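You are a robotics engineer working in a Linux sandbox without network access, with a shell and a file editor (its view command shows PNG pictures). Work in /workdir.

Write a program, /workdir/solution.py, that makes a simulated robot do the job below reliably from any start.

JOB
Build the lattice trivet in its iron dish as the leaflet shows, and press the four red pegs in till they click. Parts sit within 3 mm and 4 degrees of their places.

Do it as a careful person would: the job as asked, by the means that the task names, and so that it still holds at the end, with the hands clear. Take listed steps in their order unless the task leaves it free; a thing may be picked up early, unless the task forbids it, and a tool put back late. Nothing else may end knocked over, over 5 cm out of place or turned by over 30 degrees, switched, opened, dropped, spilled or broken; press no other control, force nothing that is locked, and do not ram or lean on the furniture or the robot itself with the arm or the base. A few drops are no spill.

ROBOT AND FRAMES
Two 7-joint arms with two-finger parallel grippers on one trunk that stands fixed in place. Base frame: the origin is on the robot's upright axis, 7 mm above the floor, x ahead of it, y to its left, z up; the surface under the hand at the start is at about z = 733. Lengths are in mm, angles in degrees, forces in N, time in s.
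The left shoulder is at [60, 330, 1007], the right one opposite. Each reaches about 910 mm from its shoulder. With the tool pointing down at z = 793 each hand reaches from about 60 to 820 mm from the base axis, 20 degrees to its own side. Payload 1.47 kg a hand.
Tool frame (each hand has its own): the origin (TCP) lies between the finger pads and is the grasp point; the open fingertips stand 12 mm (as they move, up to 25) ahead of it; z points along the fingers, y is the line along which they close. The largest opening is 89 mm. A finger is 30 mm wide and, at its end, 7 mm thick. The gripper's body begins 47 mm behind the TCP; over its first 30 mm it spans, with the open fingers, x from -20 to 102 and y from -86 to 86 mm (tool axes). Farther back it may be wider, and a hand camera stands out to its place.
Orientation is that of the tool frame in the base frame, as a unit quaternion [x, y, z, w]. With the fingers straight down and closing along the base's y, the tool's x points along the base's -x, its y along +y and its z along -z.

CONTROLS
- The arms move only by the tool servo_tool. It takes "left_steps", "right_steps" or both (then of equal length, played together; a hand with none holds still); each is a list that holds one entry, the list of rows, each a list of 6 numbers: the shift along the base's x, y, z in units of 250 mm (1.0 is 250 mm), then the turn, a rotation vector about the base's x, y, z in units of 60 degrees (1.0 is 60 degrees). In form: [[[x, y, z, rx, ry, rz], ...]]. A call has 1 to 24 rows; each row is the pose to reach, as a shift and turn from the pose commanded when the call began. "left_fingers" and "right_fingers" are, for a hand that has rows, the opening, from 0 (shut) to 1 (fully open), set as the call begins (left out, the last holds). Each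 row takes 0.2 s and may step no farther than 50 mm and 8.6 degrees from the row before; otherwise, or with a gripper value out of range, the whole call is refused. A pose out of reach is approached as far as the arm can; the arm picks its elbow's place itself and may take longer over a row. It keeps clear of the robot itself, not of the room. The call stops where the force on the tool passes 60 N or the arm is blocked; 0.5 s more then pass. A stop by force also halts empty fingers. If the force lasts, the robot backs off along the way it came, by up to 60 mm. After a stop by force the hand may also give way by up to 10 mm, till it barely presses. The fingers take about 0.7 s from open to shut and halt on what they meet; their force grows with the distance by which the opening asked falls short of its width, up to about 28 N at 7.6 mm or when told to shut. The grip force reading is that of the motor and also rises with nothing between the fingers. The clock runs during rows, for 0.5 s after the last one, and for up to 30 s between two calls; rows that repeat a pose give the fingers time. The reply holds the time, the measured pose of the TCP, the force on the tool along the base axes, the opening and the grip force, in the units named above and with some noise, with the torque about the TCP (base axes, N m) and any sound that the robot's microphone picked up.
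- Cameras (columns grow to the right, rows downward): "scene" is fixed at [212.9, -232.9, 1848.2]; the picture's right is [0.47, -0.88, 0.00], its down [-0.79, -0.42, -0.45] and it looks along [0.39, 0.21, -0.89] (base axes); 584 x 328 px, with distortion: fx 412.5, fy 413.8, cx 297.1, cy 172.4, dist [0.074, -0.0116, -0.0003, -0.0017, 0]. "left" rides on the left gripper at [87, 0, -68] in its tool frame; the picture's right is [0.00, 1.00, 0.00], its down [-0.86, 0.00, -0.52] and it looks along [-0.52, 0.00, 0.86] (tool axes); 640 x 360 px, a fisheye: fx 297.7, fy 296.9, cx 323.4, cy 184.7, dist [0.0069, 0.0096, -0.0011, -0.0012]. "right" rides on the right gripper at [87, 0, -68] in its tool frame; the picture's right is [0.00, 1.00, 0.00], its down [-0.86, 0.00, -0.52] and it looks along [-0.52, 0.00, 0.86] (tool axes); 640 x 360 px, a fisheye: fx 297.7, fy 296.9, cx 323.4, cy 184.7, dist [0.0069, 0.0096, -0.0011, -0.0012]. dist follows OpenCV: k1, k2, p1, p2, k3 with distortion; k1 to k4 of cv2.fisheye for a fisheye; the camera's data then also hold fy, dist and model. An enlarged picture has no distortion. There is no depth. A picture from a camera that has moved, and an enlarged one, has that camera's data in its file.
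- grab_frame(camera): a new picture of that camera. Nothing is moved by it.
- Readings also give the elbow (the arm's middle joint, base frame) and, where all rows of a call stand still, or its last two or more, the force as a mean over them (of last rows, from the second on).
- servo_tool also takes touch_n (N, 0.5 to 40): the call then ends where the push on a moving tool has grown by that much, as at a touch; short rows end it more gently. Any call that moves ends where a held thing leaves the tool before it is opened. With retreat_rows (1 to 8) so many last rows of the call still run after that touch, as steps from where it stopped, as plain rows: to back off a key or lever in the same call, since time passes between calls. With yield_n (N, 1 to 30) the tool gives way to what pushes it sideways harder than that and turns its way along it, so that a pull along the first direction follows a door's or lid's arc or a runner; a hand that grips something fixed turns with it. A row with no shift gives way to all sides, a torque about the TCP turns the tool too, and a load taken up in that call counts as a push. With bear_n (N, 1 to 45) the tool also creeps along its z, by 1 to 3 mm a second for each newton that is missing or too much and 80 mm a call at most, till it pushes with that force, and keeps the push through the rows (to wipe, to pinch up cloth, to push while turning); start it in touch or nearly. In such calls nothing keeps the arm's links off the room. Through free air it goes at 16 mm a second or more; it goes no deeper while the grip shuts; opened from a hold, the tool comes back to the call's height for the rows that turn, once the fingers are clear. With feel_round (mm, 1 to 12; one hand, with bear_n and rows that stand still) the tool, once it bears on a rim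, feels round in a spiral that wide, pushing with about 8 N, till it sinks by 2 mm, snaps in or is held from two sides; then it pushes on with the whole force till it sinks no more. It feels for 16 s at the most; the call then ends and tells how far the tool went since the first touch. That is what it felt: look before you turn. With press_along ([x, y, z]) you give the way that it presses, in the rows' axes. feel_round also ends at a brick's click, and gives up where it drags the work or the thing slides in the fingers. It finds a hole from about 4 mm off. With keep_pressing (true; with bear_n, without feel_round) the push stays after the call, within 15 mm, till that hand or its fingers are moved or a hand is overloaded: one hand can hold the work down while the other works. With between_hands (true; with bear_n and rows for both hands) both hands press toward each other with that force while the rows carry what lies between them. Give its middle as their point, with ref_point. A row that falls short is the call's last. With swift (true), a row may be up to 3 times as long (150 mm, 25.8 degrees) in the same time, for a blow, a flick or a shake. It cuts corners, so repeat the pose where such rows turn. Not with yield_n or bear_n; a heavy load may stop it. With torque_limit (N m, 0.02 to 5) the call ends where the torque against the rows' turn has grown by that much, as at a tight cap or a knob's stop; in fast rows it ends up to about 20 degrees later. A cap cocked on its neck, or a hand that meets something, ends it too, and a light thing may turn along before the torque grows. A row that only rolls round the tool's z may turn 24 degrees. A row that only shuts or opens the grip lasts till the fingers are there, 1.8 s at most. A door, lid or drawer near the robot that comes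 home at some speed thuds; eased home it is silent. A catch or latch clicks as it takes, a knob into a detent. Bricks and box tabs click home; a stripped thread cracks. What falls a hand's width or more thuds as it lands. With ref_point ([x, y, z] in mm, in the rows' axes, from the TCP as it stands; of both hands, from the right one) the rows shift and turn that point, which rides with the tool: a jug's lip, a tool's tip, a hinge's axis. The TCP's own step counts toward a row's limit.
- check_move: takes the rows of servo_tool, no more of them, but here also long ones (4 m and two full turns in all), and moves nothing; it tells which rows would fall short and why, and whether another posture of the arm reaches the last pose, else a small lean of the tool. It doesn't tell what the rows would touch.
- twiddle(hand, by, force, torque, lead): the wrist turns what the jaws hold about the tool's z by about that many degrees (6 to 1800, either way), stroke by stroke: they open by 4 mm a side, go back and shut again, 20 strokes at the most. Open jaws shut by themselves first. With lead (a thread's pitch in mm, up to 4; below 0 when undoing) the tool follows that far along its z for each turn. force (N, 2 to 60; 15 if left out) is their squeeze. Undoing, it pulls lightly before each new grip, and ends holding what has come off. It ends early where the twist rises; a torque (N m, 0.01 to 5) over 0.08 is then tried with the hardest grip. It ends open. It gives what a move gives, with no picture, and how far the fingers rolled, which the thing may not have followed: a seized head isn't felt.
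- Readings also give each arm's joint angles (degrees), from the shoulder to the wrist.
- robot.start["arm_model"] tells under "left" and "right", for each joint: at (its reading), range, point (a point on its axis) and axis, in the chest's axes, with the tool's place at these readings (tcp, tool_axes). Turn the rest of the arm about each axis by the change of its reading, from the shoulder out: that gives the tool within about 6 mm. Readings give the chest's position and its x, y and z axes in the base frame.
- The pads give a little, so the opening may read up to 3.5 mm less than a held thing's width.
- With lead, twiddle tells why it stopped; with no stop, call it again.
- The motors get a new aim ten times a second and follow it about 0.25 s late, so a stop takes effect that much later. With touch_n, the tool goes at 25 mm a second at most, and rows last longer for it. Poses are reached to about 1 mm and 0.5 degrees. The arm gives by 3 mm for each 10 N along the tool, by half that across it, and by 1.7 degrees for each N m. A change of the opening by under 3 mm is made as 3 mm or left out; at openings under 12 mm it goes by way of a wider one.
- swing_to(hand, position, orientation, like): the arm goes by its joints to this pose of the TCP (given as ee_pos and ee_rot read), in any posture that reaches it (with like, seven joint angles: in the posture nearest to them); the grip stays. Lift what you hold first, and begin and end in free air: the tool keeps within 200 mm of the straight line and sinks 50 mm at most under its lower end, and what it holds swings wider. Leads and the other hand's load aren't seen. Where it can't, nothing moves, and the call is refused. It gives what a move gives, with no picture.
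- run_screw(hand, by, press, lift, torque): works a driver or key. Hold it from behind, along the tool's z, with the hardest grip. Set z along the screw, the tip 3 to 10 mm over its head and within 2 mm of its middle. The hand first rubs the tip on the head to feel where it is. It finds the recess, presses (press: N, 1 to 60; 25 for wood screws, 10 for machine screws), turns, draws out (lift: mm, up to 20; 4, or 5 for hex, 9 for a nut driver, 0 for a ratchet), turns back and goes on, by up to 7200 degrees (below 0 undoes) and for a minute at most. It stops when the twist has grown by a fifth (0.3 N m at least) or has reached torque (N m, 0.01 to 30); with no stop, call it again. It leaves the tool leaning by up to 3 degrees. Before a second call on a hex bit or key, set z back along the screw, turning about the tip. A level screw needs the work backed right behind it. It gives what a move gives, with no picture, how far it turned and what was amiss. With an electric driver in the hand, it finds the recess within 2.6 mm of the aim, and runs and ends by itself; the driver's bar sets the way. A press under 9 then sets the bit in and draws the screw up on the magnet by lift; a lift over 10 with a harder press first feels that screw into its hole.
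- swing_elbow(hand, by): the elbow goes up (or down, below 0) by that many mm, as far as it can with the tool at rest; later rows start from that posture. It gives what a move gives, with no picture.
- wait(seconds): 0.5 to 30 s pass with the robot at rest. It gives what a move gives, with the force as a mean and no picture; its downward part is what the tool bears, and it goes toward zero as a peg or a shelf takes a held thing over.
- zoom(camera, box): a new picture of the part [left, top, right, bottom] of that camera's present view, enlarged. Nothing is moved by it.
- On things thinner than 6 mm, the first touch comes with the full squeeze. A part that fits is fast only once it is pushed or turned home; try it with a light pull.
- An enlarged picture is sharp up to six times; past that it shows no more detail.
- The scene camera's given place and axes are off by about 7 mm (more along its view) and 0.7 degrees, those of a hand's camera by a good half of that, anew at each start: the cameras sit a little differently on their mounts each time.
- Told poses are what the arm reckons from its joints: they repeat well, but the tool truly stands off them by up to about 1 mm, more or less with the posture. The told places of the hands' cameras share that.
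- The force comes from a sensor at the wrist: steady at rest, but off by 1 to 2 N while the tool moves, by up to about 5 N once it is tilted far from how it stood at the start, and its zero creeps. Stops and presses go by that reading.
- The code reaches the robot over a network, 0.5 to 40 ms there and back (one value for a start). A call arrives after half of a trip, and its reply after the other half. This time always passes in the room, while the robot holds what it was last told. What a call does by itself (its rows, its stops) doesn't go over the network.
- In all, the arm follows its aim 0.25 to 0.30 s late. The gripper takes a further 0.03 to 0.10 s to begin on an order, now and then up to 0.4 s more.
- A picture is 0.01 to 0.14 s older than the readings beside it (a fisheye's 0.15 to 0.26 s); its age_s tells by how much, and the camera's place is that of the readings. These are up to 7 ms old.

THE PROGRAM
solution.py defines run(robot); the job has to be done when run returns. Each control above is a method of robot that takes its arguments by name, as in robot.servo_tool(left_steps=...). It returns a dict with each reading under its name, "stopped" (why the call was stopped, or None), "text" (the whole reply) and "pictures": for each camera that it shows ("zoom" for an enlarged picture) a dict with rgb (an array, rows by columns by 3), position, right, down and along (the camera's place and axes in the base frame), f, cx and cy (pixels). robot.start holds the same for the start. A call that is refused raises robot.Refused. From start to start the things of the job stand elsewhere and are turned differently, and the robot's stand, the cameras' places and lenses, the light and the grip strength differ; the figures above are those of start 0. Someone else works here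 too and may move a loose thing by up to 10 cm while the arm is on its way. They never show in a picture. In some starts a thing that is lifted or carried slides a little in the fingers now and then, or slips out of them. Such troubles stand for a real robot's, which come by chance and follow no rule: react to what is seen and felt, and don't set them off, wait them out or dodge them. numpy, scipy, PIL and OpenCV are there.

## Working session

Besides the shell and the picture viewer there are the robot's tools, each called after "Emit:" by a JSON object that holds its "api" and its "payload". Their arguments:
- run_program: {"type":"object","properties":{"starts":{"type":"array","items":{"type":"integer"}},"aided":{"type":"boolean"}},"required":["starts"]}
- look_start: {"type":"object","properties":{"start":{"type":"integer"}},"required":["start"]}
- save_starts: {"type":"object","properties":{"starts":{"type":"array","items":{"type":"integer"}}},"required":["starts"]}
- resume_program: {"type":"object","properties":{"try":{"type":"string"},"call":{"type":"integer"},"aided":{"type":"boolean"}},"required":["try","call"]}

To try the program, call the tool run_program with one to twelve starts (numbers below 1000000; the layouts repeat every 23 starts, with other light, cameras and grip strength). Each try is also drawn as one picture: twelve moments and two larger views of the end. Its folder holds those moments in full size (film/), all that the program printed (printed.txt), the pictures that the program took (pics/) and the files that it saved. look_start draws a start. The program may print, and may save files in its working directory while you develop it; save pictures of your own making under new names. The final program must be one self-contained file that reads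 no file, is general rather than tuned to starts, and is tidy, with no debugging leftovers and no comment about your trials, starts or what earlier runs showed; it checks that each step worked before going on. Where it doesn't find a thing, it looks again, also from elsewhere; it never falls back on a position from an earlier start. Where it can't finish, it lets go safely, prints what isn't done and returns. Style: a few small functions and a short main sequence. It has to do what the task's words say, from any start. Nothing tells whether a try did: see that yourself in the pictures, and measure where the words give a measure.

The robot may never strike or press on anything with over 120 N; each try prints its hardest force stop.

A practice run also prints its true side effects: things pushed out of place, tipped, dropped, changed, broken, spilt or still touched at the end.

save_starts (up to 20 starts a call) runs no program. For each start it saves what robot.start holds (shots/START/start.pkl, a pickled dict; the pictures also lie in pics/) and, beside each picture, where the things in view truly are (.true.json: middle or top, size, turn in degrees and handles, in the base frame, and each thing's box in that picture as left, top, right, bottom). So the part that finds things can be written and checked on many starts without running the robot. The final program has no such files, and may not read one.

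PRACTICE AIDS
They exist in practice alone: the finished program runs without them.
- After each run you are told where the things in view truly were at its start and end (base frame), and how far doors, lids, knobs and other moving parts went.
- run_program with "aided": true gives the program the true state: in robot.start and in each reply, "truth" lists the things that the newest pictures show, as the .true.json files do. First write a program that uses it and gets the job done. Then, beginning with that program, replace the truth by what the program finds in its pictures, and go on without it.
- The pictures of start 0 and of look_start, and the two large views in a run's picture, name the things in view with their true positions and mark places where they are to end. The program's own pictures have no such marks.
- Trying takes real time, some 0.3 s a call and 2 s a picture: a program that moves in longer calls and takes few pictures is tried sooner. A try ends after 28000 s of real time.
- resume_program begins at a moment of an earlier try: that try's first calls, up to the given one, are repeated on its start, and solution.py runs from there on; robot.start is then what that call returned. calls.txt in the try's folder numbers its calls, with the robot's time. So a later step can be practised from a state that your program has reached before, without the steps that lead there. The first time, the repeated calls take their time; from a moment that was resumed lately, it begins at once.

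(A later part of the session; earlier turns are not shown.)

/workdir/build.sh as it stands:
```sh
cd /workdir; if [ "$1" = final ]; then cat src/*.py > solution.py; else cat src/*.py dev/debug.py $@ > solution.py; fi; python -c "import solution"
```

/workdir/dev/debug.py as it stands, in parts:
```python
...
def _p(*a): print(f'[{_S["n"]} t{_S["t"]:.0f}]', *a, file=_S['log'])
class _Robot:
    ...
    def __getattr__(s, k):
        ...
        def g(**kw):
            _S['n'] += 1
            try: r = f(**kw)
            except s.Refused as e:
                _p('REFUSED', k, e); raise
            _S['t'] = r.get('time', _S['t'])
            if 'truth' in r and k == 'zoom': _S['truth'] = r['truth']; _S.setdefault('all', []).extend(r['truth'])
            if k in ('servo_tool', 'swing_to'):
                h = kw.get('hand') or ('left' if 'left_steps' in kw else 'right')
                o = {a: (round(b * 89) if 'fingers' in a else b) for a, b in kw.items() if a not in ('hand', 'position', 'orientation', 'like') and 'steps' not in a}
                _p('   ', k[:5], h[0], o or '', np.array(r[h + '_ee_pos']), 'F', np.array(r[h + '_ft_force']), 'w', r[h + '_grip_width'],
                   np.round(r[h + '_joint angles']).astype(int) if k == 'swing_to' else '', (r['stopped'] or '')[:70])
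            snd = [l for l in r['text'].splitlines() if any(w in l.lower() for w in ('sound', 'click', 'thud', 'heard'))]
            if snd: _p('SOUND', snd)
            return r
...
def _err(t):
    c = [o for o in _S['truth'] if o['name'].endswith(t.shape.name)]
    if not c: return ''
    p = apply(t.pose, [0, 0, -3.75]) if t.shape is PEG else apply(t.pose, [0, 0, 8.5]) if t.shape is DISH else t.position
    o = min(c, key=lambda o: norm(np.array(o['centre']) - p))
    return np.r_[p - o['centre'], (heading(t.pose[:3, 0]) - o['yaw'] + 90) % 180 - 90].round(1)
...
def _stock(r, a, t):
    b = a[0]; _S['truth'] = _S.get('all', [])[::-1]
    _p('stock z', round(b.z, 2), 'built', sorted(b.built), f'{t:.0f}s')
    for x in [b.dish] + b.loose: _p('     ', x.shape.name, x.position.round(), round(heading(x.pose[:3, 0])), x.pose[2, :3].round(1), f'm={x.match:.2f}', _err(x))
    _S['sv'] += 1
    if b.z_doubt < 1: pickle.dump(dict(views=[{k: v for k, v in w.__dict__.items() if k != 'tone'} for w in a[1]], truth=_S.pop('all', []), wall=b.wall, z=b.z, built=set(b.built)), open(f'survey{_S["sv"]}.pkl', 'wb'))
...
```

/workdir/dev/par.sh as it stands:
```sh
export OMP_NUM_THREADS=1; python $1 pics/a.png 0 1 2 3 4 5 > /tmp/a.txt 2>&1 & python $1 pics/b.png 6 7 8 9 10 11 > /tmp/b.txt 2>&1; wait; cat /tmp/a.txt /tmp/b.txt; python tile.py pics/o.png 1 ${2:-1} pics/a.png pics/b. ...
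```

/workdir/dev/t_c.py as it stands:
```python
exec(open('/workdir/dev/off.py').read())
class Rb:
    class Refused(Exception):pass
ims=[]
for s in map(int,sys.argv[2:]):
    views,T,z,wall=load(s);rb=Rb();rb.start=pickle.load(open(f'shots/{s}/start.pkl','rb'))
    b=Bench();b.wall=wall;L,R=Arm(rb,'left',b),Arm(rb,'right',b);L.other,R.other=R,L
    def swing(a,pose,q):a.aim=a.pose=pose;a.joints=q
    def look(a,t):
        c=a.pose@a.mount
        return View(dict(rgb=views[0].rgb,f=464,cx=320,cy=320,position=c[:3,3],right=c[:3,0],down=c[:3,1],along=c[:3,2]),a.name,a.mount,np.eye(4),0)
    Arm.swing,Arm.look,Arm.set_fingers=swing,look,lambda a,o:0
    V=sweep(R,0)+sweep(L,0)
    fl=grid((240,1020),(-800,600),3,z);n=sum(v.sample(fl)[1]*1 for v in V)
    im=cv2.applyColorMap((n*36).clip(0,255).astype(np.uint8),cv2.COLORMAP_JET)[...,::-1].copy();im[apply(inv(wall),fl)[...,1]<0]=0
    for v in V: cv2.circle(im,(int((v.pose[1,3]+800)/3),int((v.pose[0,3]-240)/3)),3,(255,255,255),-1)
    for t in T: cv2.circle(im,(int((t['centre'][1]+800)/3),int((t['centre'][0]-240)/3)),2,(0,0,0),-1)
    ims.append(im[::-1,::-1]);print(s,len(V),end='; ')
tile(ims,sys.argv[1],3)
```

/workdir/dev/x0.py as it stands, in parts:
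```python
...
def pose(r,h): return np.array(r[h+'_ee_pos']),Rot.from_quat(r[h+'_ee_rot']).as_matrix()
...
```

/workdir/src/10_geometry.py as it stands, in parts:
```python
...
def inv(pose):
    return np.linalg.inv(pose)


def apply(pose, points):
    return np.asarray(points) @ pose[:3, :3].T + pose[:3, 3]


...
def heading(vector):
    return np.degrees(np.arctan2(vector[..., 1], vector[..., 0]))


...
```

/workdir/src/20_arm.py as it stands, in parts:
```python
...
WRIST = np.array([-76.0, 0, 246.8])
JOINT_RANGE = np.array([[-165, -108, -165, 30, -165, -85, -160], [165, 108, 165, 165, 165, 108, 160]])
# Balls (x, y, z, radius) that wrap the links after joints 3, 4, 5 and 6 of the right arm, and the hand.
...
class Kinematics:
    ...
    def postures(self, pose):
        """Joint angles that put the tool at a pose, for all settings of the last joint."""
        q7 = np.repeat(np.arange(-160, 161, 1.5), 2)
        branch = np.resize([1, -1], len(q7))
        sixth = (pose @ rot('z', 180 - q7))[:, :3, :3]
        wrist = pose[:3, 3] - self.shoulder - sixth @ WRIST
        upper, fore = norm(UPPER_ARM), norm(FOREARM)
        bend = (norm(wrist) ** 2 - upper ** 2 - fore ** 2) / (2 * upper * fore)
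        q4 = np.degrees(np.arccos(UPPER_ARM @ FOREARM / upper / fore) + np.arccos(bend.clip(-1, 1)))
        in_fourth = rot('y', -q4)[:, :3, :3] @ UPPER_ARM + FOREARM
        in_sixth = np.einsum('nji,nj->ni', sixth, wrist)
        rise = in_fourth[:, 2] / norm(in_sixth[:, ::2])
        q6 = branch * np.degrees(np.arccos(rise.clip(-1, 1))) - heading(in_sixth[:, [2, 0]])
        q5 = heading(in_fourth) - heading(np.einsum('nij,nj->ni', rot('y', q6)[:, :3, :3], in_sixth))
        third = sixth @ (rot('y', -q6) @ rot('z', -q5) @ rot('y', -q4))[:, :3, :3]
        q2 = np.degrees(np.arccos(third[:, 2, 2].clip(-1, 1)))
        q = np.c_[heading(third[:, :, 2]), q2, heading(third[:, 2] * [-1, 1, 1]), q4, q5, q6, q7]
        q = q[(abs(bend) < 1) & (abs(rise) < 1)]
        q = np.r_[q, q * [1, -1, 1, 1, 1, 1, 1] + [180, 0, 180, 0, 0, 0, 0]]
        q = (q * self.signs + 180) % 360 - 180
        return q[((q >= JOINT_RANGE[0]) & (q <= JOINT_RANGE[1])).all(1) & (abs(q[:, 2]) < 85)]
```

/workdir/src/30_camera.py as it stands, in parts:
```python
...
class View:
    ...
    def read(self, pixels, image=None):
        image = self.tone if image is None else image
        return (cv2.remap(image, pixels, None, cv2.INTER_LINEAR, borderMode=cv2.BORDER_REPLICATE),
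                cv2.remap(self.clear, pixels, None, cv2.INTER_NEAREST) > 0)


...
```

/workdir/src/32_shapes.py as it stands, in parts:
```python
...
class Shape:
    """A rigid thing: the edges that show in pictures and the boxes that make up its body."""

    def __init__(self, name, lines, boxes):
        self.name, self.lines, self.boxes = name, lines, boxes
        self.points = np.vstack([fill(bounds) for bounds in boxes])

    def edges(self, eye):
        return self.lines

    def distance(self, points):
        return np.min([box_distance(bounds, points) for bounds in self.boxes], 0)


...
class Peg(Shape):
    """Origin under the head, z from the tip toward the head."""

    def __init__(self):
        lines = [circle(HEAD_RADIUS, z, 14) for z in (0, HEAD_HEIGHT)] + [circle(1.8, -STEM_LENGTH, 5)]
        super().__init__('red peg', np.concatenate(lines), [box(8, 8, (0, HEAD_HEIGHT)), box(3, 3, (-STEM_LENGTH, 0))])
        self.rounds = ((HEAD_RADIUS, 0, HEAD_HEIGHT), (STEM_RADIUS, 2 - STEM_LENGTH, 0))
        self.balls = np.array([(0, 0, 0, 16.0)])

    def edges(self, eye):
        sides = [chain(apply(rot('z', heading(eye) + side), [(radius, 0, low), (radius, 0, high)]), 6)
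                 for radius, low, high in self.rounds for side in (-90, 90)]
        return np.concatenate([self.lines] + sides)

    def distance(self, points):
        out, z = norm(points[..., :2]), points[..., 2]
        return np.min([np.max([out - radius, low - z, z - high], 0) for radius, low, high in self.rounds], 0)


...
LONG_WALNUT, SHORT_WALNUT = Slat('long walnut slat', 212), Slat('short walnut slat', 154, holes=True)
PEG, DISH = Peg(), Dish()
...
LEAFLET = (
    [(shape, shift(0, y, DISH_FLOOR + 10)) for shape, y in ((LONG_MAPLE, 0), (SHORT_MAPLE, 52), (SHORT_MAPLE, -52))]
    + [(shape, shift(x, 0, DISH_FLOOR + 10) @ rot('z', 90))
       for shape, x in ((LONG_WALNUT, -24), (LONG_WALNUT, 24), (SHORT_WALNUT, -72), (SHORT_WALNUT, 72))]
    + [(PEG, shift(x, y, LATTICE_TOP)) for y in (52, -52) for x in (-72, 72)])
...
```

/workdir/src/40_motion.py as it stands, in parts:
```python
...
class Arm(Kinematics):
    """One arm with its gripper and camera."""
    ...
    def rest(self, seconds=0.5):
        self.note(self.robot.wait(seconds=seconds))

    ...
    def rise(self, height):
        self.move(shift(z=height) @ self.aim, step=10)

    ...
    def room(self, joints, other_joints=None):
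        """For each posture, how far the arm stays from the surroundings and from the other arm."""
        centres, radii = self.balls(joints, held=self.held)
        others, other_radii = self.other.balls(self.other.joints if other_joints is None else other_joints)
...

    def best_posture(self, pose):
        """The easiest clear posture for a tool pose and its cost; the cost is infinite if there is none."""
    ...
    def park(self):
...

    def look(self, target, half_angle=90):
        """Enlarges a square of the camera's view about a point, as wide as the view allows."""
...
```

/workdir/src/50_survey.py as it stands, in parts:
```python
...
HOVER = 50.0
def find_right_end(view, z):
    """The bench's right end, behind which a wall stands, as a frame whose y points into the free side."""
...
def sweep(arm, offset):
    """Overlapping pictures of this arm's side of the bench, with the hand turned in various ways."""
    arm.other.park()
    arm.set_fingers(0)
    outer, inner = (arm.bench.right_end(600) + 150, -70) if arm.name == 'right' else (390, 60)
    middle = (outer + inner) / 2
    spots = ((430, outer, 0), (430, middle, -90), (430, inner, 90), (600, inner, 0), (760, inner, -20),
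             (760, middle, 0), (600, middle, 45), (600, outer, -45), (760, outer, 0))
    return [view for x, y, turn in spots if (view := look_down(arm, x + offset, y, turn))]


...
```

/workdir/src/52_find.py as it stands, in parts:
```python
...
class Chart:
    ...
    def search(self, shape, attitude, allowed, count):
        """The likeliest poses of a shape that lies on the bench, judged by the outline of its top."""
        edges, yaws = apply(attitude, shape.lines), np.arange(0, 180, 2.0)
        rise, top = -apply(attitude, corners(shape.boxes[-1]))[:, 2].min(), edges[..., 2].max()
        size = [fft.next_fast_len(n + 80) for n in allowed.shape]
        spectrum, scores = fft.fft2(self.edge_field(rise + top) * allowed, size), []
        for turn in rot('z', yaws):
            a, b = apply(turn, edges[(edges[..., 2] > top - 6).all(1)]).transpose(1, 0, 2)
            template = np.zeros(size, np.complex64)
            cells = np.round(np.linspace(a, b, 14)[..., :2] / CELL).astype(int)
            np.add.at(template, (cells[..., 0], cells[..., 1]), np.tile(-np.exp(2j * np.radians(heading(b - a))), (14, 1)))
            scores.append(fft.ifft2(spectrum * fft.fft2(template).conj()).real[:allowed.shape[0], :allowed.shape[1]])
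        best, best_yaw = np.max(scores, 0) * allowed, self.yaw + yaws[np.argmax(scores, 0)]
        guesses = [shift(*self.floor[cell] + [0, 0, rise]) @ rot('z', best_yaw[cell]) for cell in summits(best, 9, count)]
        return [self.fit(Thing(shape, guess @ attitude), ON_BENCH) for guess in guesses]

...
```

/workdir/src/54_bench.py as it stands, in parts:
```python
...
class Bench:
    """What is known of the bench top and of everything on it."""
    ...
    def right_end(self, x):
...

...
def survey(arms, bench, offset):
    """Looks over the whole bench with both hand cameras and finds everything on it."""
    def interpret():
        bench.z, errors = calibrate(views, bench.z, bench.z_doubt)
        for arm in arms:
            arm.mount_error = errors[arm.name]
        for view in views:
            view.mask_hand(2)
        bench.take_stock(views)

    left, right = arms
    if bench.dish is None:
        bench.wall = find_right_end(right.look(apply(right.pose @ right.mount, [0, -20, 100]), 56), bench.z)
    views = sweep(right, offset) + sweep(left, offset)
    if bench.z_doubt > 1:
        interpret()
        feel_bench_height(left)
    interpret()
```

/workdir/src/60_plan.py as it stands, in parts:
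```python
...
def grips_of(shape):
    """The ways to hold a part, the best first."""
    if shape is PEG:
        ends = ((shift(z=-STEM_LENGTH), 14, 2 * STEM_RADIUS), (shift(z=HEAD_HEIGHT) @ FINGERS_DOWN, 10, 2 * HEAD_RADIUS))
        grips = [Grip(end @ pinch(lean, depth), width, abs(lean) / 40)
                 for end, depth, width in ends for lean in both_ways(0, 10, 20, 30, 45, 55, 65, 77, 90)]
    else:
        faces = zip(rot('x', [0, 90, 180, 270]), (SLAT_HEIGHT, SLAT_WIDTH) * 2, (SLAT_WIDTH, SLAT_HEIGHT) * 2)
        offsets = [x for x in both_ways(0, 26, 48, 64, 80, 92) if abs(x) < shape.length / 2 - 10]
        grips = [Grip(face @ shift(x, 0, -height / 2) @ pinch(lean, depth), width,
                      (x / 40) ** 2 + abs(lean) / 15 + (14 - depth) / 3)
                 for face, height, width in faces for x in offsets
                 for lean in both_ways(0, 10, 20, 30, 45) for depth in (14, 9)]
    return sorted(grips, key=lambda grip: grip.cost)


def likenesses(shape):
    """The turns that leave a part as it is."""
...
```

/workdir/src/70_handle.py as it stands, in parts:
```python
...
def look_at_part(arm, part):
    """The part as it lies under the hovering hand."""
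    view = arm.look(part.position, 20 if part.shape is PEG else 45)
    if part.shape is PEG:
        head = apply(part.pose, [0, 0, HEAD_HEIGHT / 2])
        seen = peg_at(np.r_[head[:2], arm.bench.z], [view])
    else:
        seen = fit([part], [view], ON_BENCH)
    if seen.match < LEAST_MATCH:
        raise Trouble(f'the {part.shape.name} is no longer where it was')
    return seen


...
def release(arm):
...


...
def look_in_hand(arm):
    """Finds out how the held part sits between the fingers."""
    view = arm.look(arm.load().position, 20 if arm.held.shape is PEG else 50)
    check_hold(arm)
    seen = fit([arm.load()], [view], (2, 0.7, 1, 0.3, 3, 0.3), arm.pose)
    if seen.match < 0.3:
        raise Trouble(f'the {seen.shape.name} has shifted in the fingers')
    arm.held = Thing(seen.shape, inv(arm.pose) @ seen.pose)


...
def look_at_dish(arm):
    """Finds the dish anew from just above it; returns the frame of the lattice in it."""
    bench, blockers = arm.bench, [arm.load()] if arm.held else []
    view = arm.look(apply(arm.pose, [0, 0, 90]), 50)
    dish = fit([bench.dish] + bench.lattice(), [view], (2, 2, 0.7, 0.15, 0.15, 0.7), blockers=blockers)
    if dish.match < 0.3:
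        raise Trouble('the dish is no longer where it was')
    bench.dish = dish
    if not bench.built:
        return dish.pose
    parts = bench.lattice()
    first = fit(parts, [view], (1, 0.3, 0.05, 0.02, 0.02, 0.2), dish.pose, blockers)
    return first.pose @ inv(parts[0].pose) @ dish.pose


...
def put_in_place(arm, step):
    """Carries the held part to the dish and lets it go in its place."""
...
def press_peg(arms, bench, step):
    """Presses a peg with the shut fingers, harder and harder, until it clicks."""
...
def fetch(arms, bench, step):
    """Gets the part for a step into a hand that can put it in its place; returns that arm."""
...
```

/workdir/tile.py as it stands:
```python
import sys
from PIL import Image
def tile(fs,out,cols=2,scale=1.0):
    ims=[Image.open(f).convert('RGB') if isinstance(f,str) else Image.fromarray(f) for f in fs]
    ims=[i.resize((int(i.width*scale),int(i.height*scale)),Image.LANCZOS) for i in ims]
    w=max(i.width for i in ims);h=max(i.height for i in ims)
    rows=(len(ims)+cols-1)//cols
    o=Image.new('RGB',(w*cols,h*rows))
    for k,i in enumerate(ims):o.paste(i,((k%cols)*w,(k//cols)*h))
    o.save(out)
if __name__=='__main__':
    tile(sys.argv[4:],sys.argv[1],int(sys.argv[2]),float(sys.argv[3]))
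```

View /workdir/pics/o.png

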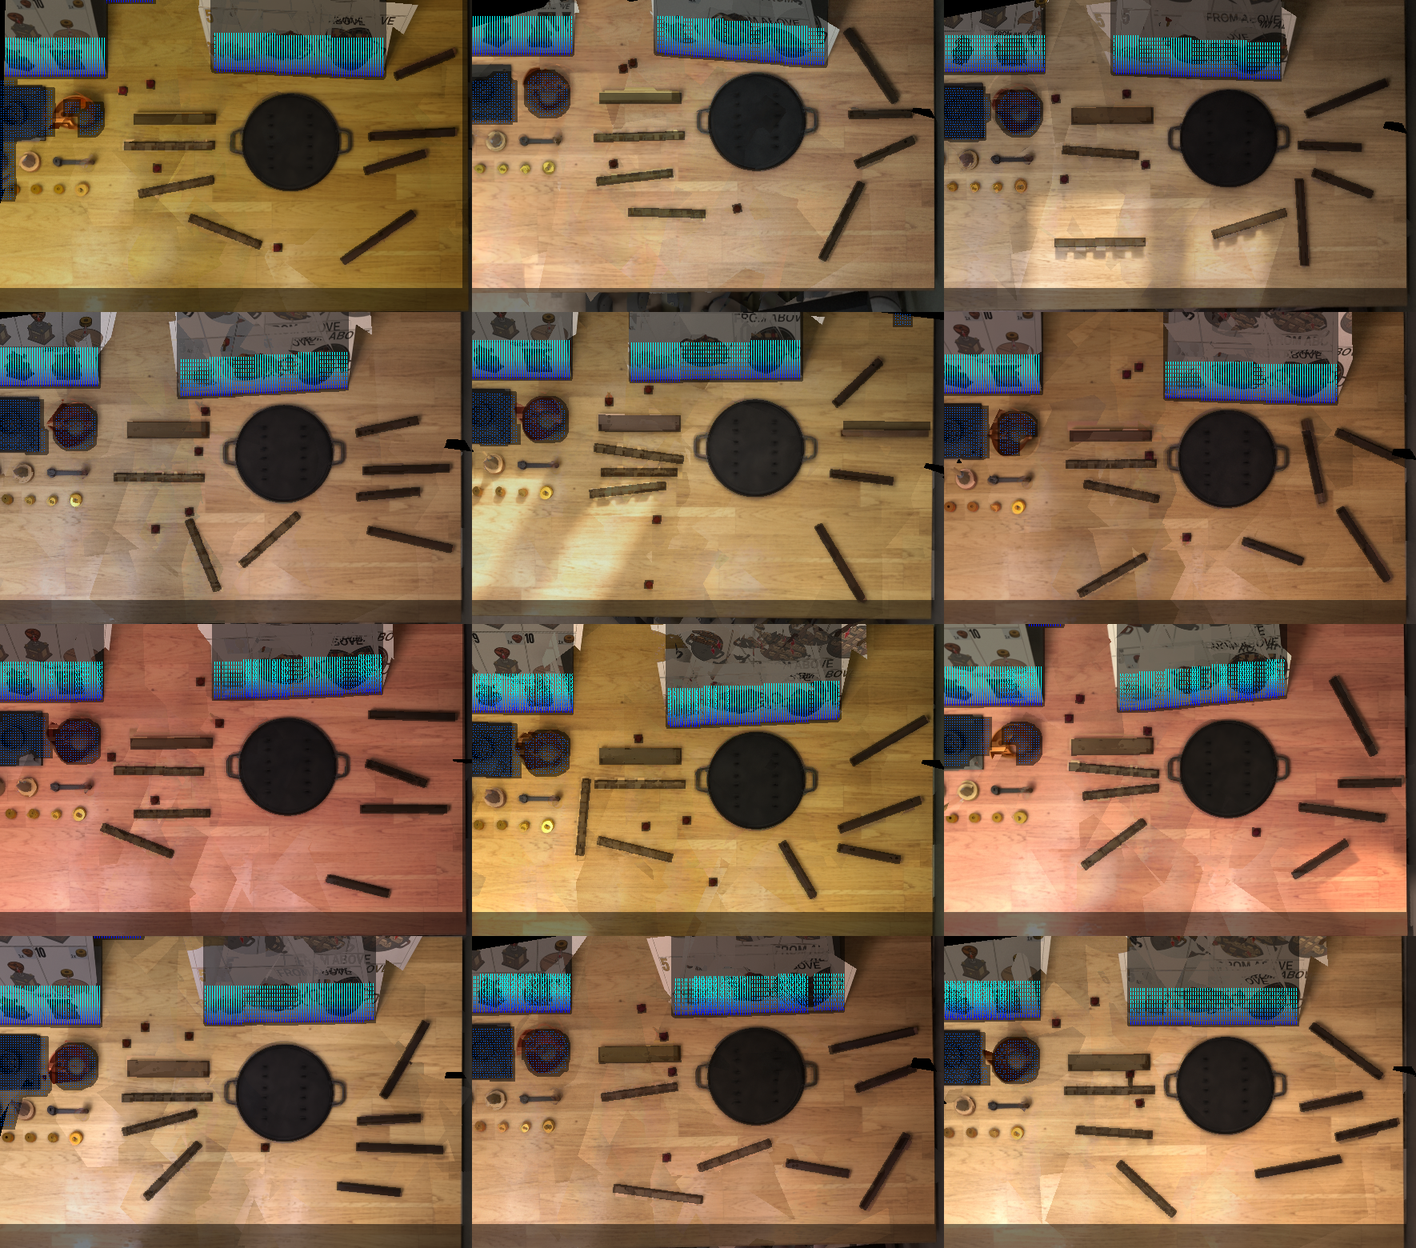

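```bash
cd /workdir && sed -i 's/def swing(a,pose,q):a.aim=a.pose=pose;a.joints=q/def swing(a,pose,q):\n        a.aim=a.pose=pose;a.joints=q\n        if len(sys.argv)==3:print(a.name,pose[:3,3].round(),q.round(),a.room(q))/' dev/t_c.py && python dev/t_c.py pics/a.png 1 2>&1 | head -5;python dev/t_c.py pics/a.png 0 2>&1 | head -25
```

```text
left [380. 495. 968.] [-28. -21.   1. 138.   0.  63. -28.] [171.]
right [ 389. -549. 1049.] [-33. -35.  -1. 144.  -1.  46.   0.] [78.47]
right [ 430. -274. 1049.] [ 14. -15.   8. 120. -21.  84. 114.] [156.06]
Traceback (most recent call last):
  File "/workdir/dev/t_c.py", line 15, in <module>
left [380. 495. 968.] [-28. -21.   1. 138.   0.  63. -28.] [171.]
right [ 475. -188. 1040.] [  42.   27.  -37.   75. -164.  -84.    6.] [129.02]
right [ 381. -316. 1050.] [ -1. -53.   2. 153.   3.  55.  -2.] [72.01]
right [ 413. -146. 1050.] [ 25. -11.  15. 116. -21.  83. 113.] [71.49]
right [ 458. -110. 1050.] [ -63.   -1.   79.  105.   25.   84. -114.] [65.15]
right [ 555.  -91. 1050.] [ 13.  -4.  12. 117.   1.  42.  -1.] [68.58]
right [ 711.  -70. 1050.] [ 25.  28.  -0.  74. -12.  55.  29.] [114.53]
right [ 712. -201. 1050.] [14. 18. -4. 89.  2. 48. -1.] [69.33]
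right [ 575. -234. 1050.] [-29.  -3.  31. 112.  26.  59. -68.] [55.26]
right [ 564. -280. 1050.] [ -2.  -6.  15. 116. -23.  58.  66.] [61.05]
right [ 711. -315. 1050.] [ 21.  16. -23.  93.   9.  47.  -6.] [55.82]
right [ 380. -313.  968.] [ -3. -30.   5. 144.   3.  65.   0.] [67.71]
left [ 381.  381. 1051.] [-10. -52.   1. 153.   1.  55.  -0.] [254.37]
left [ 443.  274. 1051.] [   2.  -13.   -7.  118.   22.   84. -114.] [254.37]
left [ 401.   19. 1051.] [ 90.   1. -36. 104. -23.  84. 112.] [157.75]
left [ 555.   82. 1051.] [ 17.  -4.   9. 116.   1.  42.  -0.] [254.37]
left [ 722.   92. 1051.] [ 17.  28.  -0.  73.  12.  56. -29.] [254.37]
left [ 710.  232. 1051.] [11. 17. -2. 91.  1. 47. -0.] [254.37]
left [ 559.  196. 1051.] [ 13.  -4.  10. 113. -24.  59.  67.] [254.37]
left [ 560.  421. 1051.] [-22.  -5.   4. 115.  25.  59. -68.] [254.37]
left [ 710.  385. 1051.] [-3. 16. -3. 92.  1. 47. -0.] [254.37]
0 18; 
```

```bash
cd /workdir && cat > /tmp/d.py <<'E'
import sys;sys.argv=['x','pics/a.png','1']
try: exec(open('/workdir/dev/t_c.py').read())
except Exception as e:
    tb=e.__traceback__
    while tb.tb_next: tb=tb.tb_next
    g=tb.tb_frame.f_locals['goal'];q,c=R.best_posture(g);print(q,c);print(R.room(np.linspace(R.joints,q,12)))
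E
python /tmp/d.py
```

```text
left [380. 495. 968.] [-28. -21.   1. 138.   0.  63. -28.] [171.]
right [ 389. -549. 1049.] [-33. -35.  -1. 144.  -1.  46.   0.] [78.47]
right [ 430. -274. 1049.] [ 14. -15.   8. 120. -21.  84. 114.] [156.06]
[138.82 -85.92 -56.17 101.35 -55.18 107.61 -50.5 ] 1.5362763822552123
[156.06 130.83  98.88  64.5   32.53   7.67  -6.01  -5.59   8.31  29.44  65.75 114.65]
```

```bash
cd /workdir && python - <<'E'
p='src/20_arm.py';s=open(p).read()
s=s.replace("JOINT_RANGE = np.array([[-165, -108, -165, 30, -165, -85, -160], [165, 108, 165, 165, 165, 108, 160]])","JOINT_RANGE = np.array([[-105, -65, -85, 30, -140, -85, -160], [105, 108, 85, 165, 140, 108, 160]])")
s=s.replace(".all(1) & (abs(q[:, 2]) < 85)]",".all(1)]")
open(p,'w').write(s)
p='src/50_survey.py';s=open(p).read()
s=s.replace("(430, middle, -90), (430, inner, 90)","(430, middle, -80), (430, inner, 70)")
open(p,'w').write(s)
E
bash dev/par.sh dev/t_c.py 0.7
```

```text
0 18; 1 18; 2 18; 3 18; 4 18; 5 18; 6 18; 7 18; 8 18; 9 18; 10 18; 11 18; 
```

View /workdir/pics/o.png

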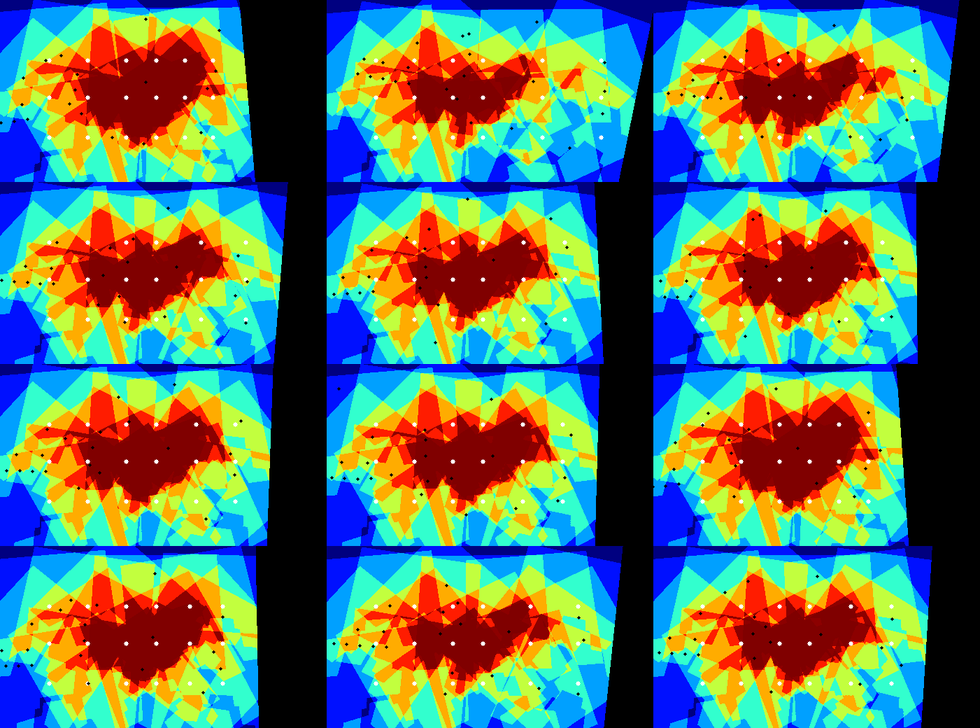

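```bash
cd /workdir && python - <<'E'
p='src/50_survey.py';s=open(p).read()
s=s.replace("((430, outer, 0), (430, middle, -80),","((430, outer, 0), (380, (outer + middle) / 2, 60), (430, middle, -80),\n            ").replace("(760, inner, -20),\n             (760, middle, 0),","(760, inner, -20), (760, middle, 0),\n            ")
open(p,'w').write(s)
p='src/54_bench.py';s=open(p).read()
s=s.replace("        bench.wall = find_right_end(right.look(apply(right.pose @ right.mount, [0, -20, 100]), 56), bench.z)","        right.rise(120)\n        bench.wall = find_right_end(right.look(right.pose[:3, 3] + [150, -500, -400]), bench.z)")
open(p,'w').write(s)
p='src/70_handle.py';s=open(p).read()
s=s.replace("20 if part.shape is PEG else 45","part.shape.view_angle").replace("20 if arm.held.shape is PEG else 50","arm.held.shape.view_angle").replace("arm.look(apply(arm.pose, [0, 0, 90]), 50)","arm.look((bench.dish.position + apply(arm.pose, [0, 0, 90])) / 2)")
open(p,'w').write(s)
p='src/32_shapes.py';s=open(p).read()
s=s.replace('''body."""

''','''body."""
    view_angle = 35

''').replace('''toward the head."""

''','''toward the head."""
    view_angle = 16

''')
open(p,'w').write(s)
p='src/60_plan.py';s=open(p).read()
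s=s.replace('''for depth in (14, 9)]
''','''for depth in (14, 9)]
        for grip in grips:
            ends_hidden = apply(inv(grip.pose), [shape.length / 2, 0, 0])[0] > 100
            grip.cost += 3 * (ends_hidden and shape is LONG_WALNUT)
''')
open(p,'w').write(s)
p='dev/debug.py';s=open(p).read()
s=s.replace("[0, 0, 8.5]","[0, 0, 8.5]").replace("_p('stock z', round(b.z, 2),","_p('stock z', round(b.z, 2), 'wall', b.right_end(600).round(), heading(b.wall[:3, 0]).round(1),")
s=s.replace("    for x in [b.dish] + b.loose: _p(","    for x in ([b.dish] + b.loose) * bool(b.z_doubt < 1): _p(")
s=s.replace("(r['stopped'] or '')[:70]","(r['stopped'] or '').split('): ')[-1][:28]")
open(p,'w').write(s)
E
cat > src/90_main.py <<'E'
# ---------------------------------------------------------------- the job

def let_go(arms):
    for arm in arms:
        arm.rest()
        if arm.held:
            release(arm)
        arm.rise(HOVER)


def run(robot):
    bench = Bench()
    arms = left, right = Arm(robot, 'left', bench), Arm(robot, 'right', bench)
    left.other, right.other = right, left
    for attempt in range(3):
        try:
            survey(arms, bench, 0)
            for step, (shape, _) in enumerate(LEAFLET):
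                if step not in bench.built:
                    put_in_place(fetch(arms, bench, step), step)
                    if shape is PEG:
                        press_peg(arms, bench, step)
            break
        except Trouble:
            let_go(arms)
    for arm in arms:
        arm.park()
E
cat > lg.sh <<'E'
# lg.sh RUNDIR FROM TO : compact log
awk -v a=${2:-0} -v b=${3:-99999} '{n=substr($1,2)+0; if ($1 !~ /^\[/ || (n>=a && n<=b)) print}' /workdir/runs/$1/log.txt | cut -c1-${4:-150}
E
bash build.sh
```

```text
(no output)
```

Emit:
{"api": "run_program", "payload": {"starts": [3], "aided": true}}

```text
start 3: the program ran to its end; ended at 765 s after 419 calls; force stops 0; side effects: none; picture: runs/010_start3/film.png
truly, at the start (base frame, mm): short maple slat middle [417.0, 64.0, 746.0], turned 18.0 degrees; long maple slat middle [620.0, 158.0, 746.0], turned -95.0 degrees; short maple slat middle [443.0, -105.0, 746.0], turned 127.0 degrees; short walnut slat middle [702.0, -420.0, 746.0], turned 97.0 degrees; long walnut slat middle [416.0, -454.0, 746.0], turned -107.0 degrees; long walnut slat middle [591.0, -459.0, 746.0], turned -93.0 degrees; short walnut slat middle [533.0, -409.0, 746.0], turned -89.0 degrees; red peg middle [677.0, 54.0, 751.0], turned 72.0 degrees; red peg middle [492.0, 178.0, 751.0], turned -143.0 degrees; red peg middle [528.0, 90.0, 751.0], turned -169.0 degrees; red peg middle [775.0, 29.0, 751.0], turned 20.0 degrees; peg block middle [737.0, 127.0, 747.0], turned -94.0 degrees; trivet dish middle [654.0, -158.0, 745.0], turned -94.0 degrees; setting wheel middle [582.0, 370.0, 741.0], turned -94.0 degrees; mill crank middle [649.0, 381.0, 753.0], turned -94.0 degrees; thumb nut middle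 [584.0, 427.0, 743.0], turned -94.0 degrees
truly, at the end (base frame, mm): short maple slat middle [603.0, -153.0, 753.0], turned 86.0 degrees; long maple slat middle [655.0, -156.0, 753.0], turned -94.0 degrees; short maple slat middle [706.0, -160.0, 753.0], turned -94.0 degrees; short walnut slat middle [650.0, -228.0, 753.0], turned 176.0 degrees; long walnut slat middle [653.0, -180.0, 753.0], turned 176.0 degrees; long walnut slat middle [656.0, -132.0, 753.0], turned 176.0 degrees; short walnut slat middle [660.0, -84.0, 753.0], turned -4.0 degrees; red peg middle [677.0, 54.0, 751.0], turned 72.0 degrees; red peg middle [382.0, 346.0, 751.0], turned -145.0 degrees; red peg middle [553.0, 281.0, 745.0], turned -95.0 degrees; red peg middle [775.0, 29.0, 751.0], turned 20.0 degrees; thumb nut middle [589.0, 482.0, 743.0], turned -94.0 degrees; thumb nut middle [584.0, 427.0, 743.0], turned -94.0 degrees; thumb nut middle [593.0, 538.0, 743.0], turned -94.0 degrees; thumb nut middle [597.0, 594.0, 743.0], turned -94.0 degrees; setting wheel middle [582.0, 370.0, 741.0], turned -94.0 degrees
[81 t173] TROUBLE the right arm was stopped: stopped (right hand): the held thing left the tool; the commanded[305 t566] TROUBLE the left arm was stopped: stopped (left hand): the held thing left the tool; the commanded [412 t756] TROUBLE the left arm has no clear way to [390.  10. 856.]
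[419 t765] END cpu 258
```

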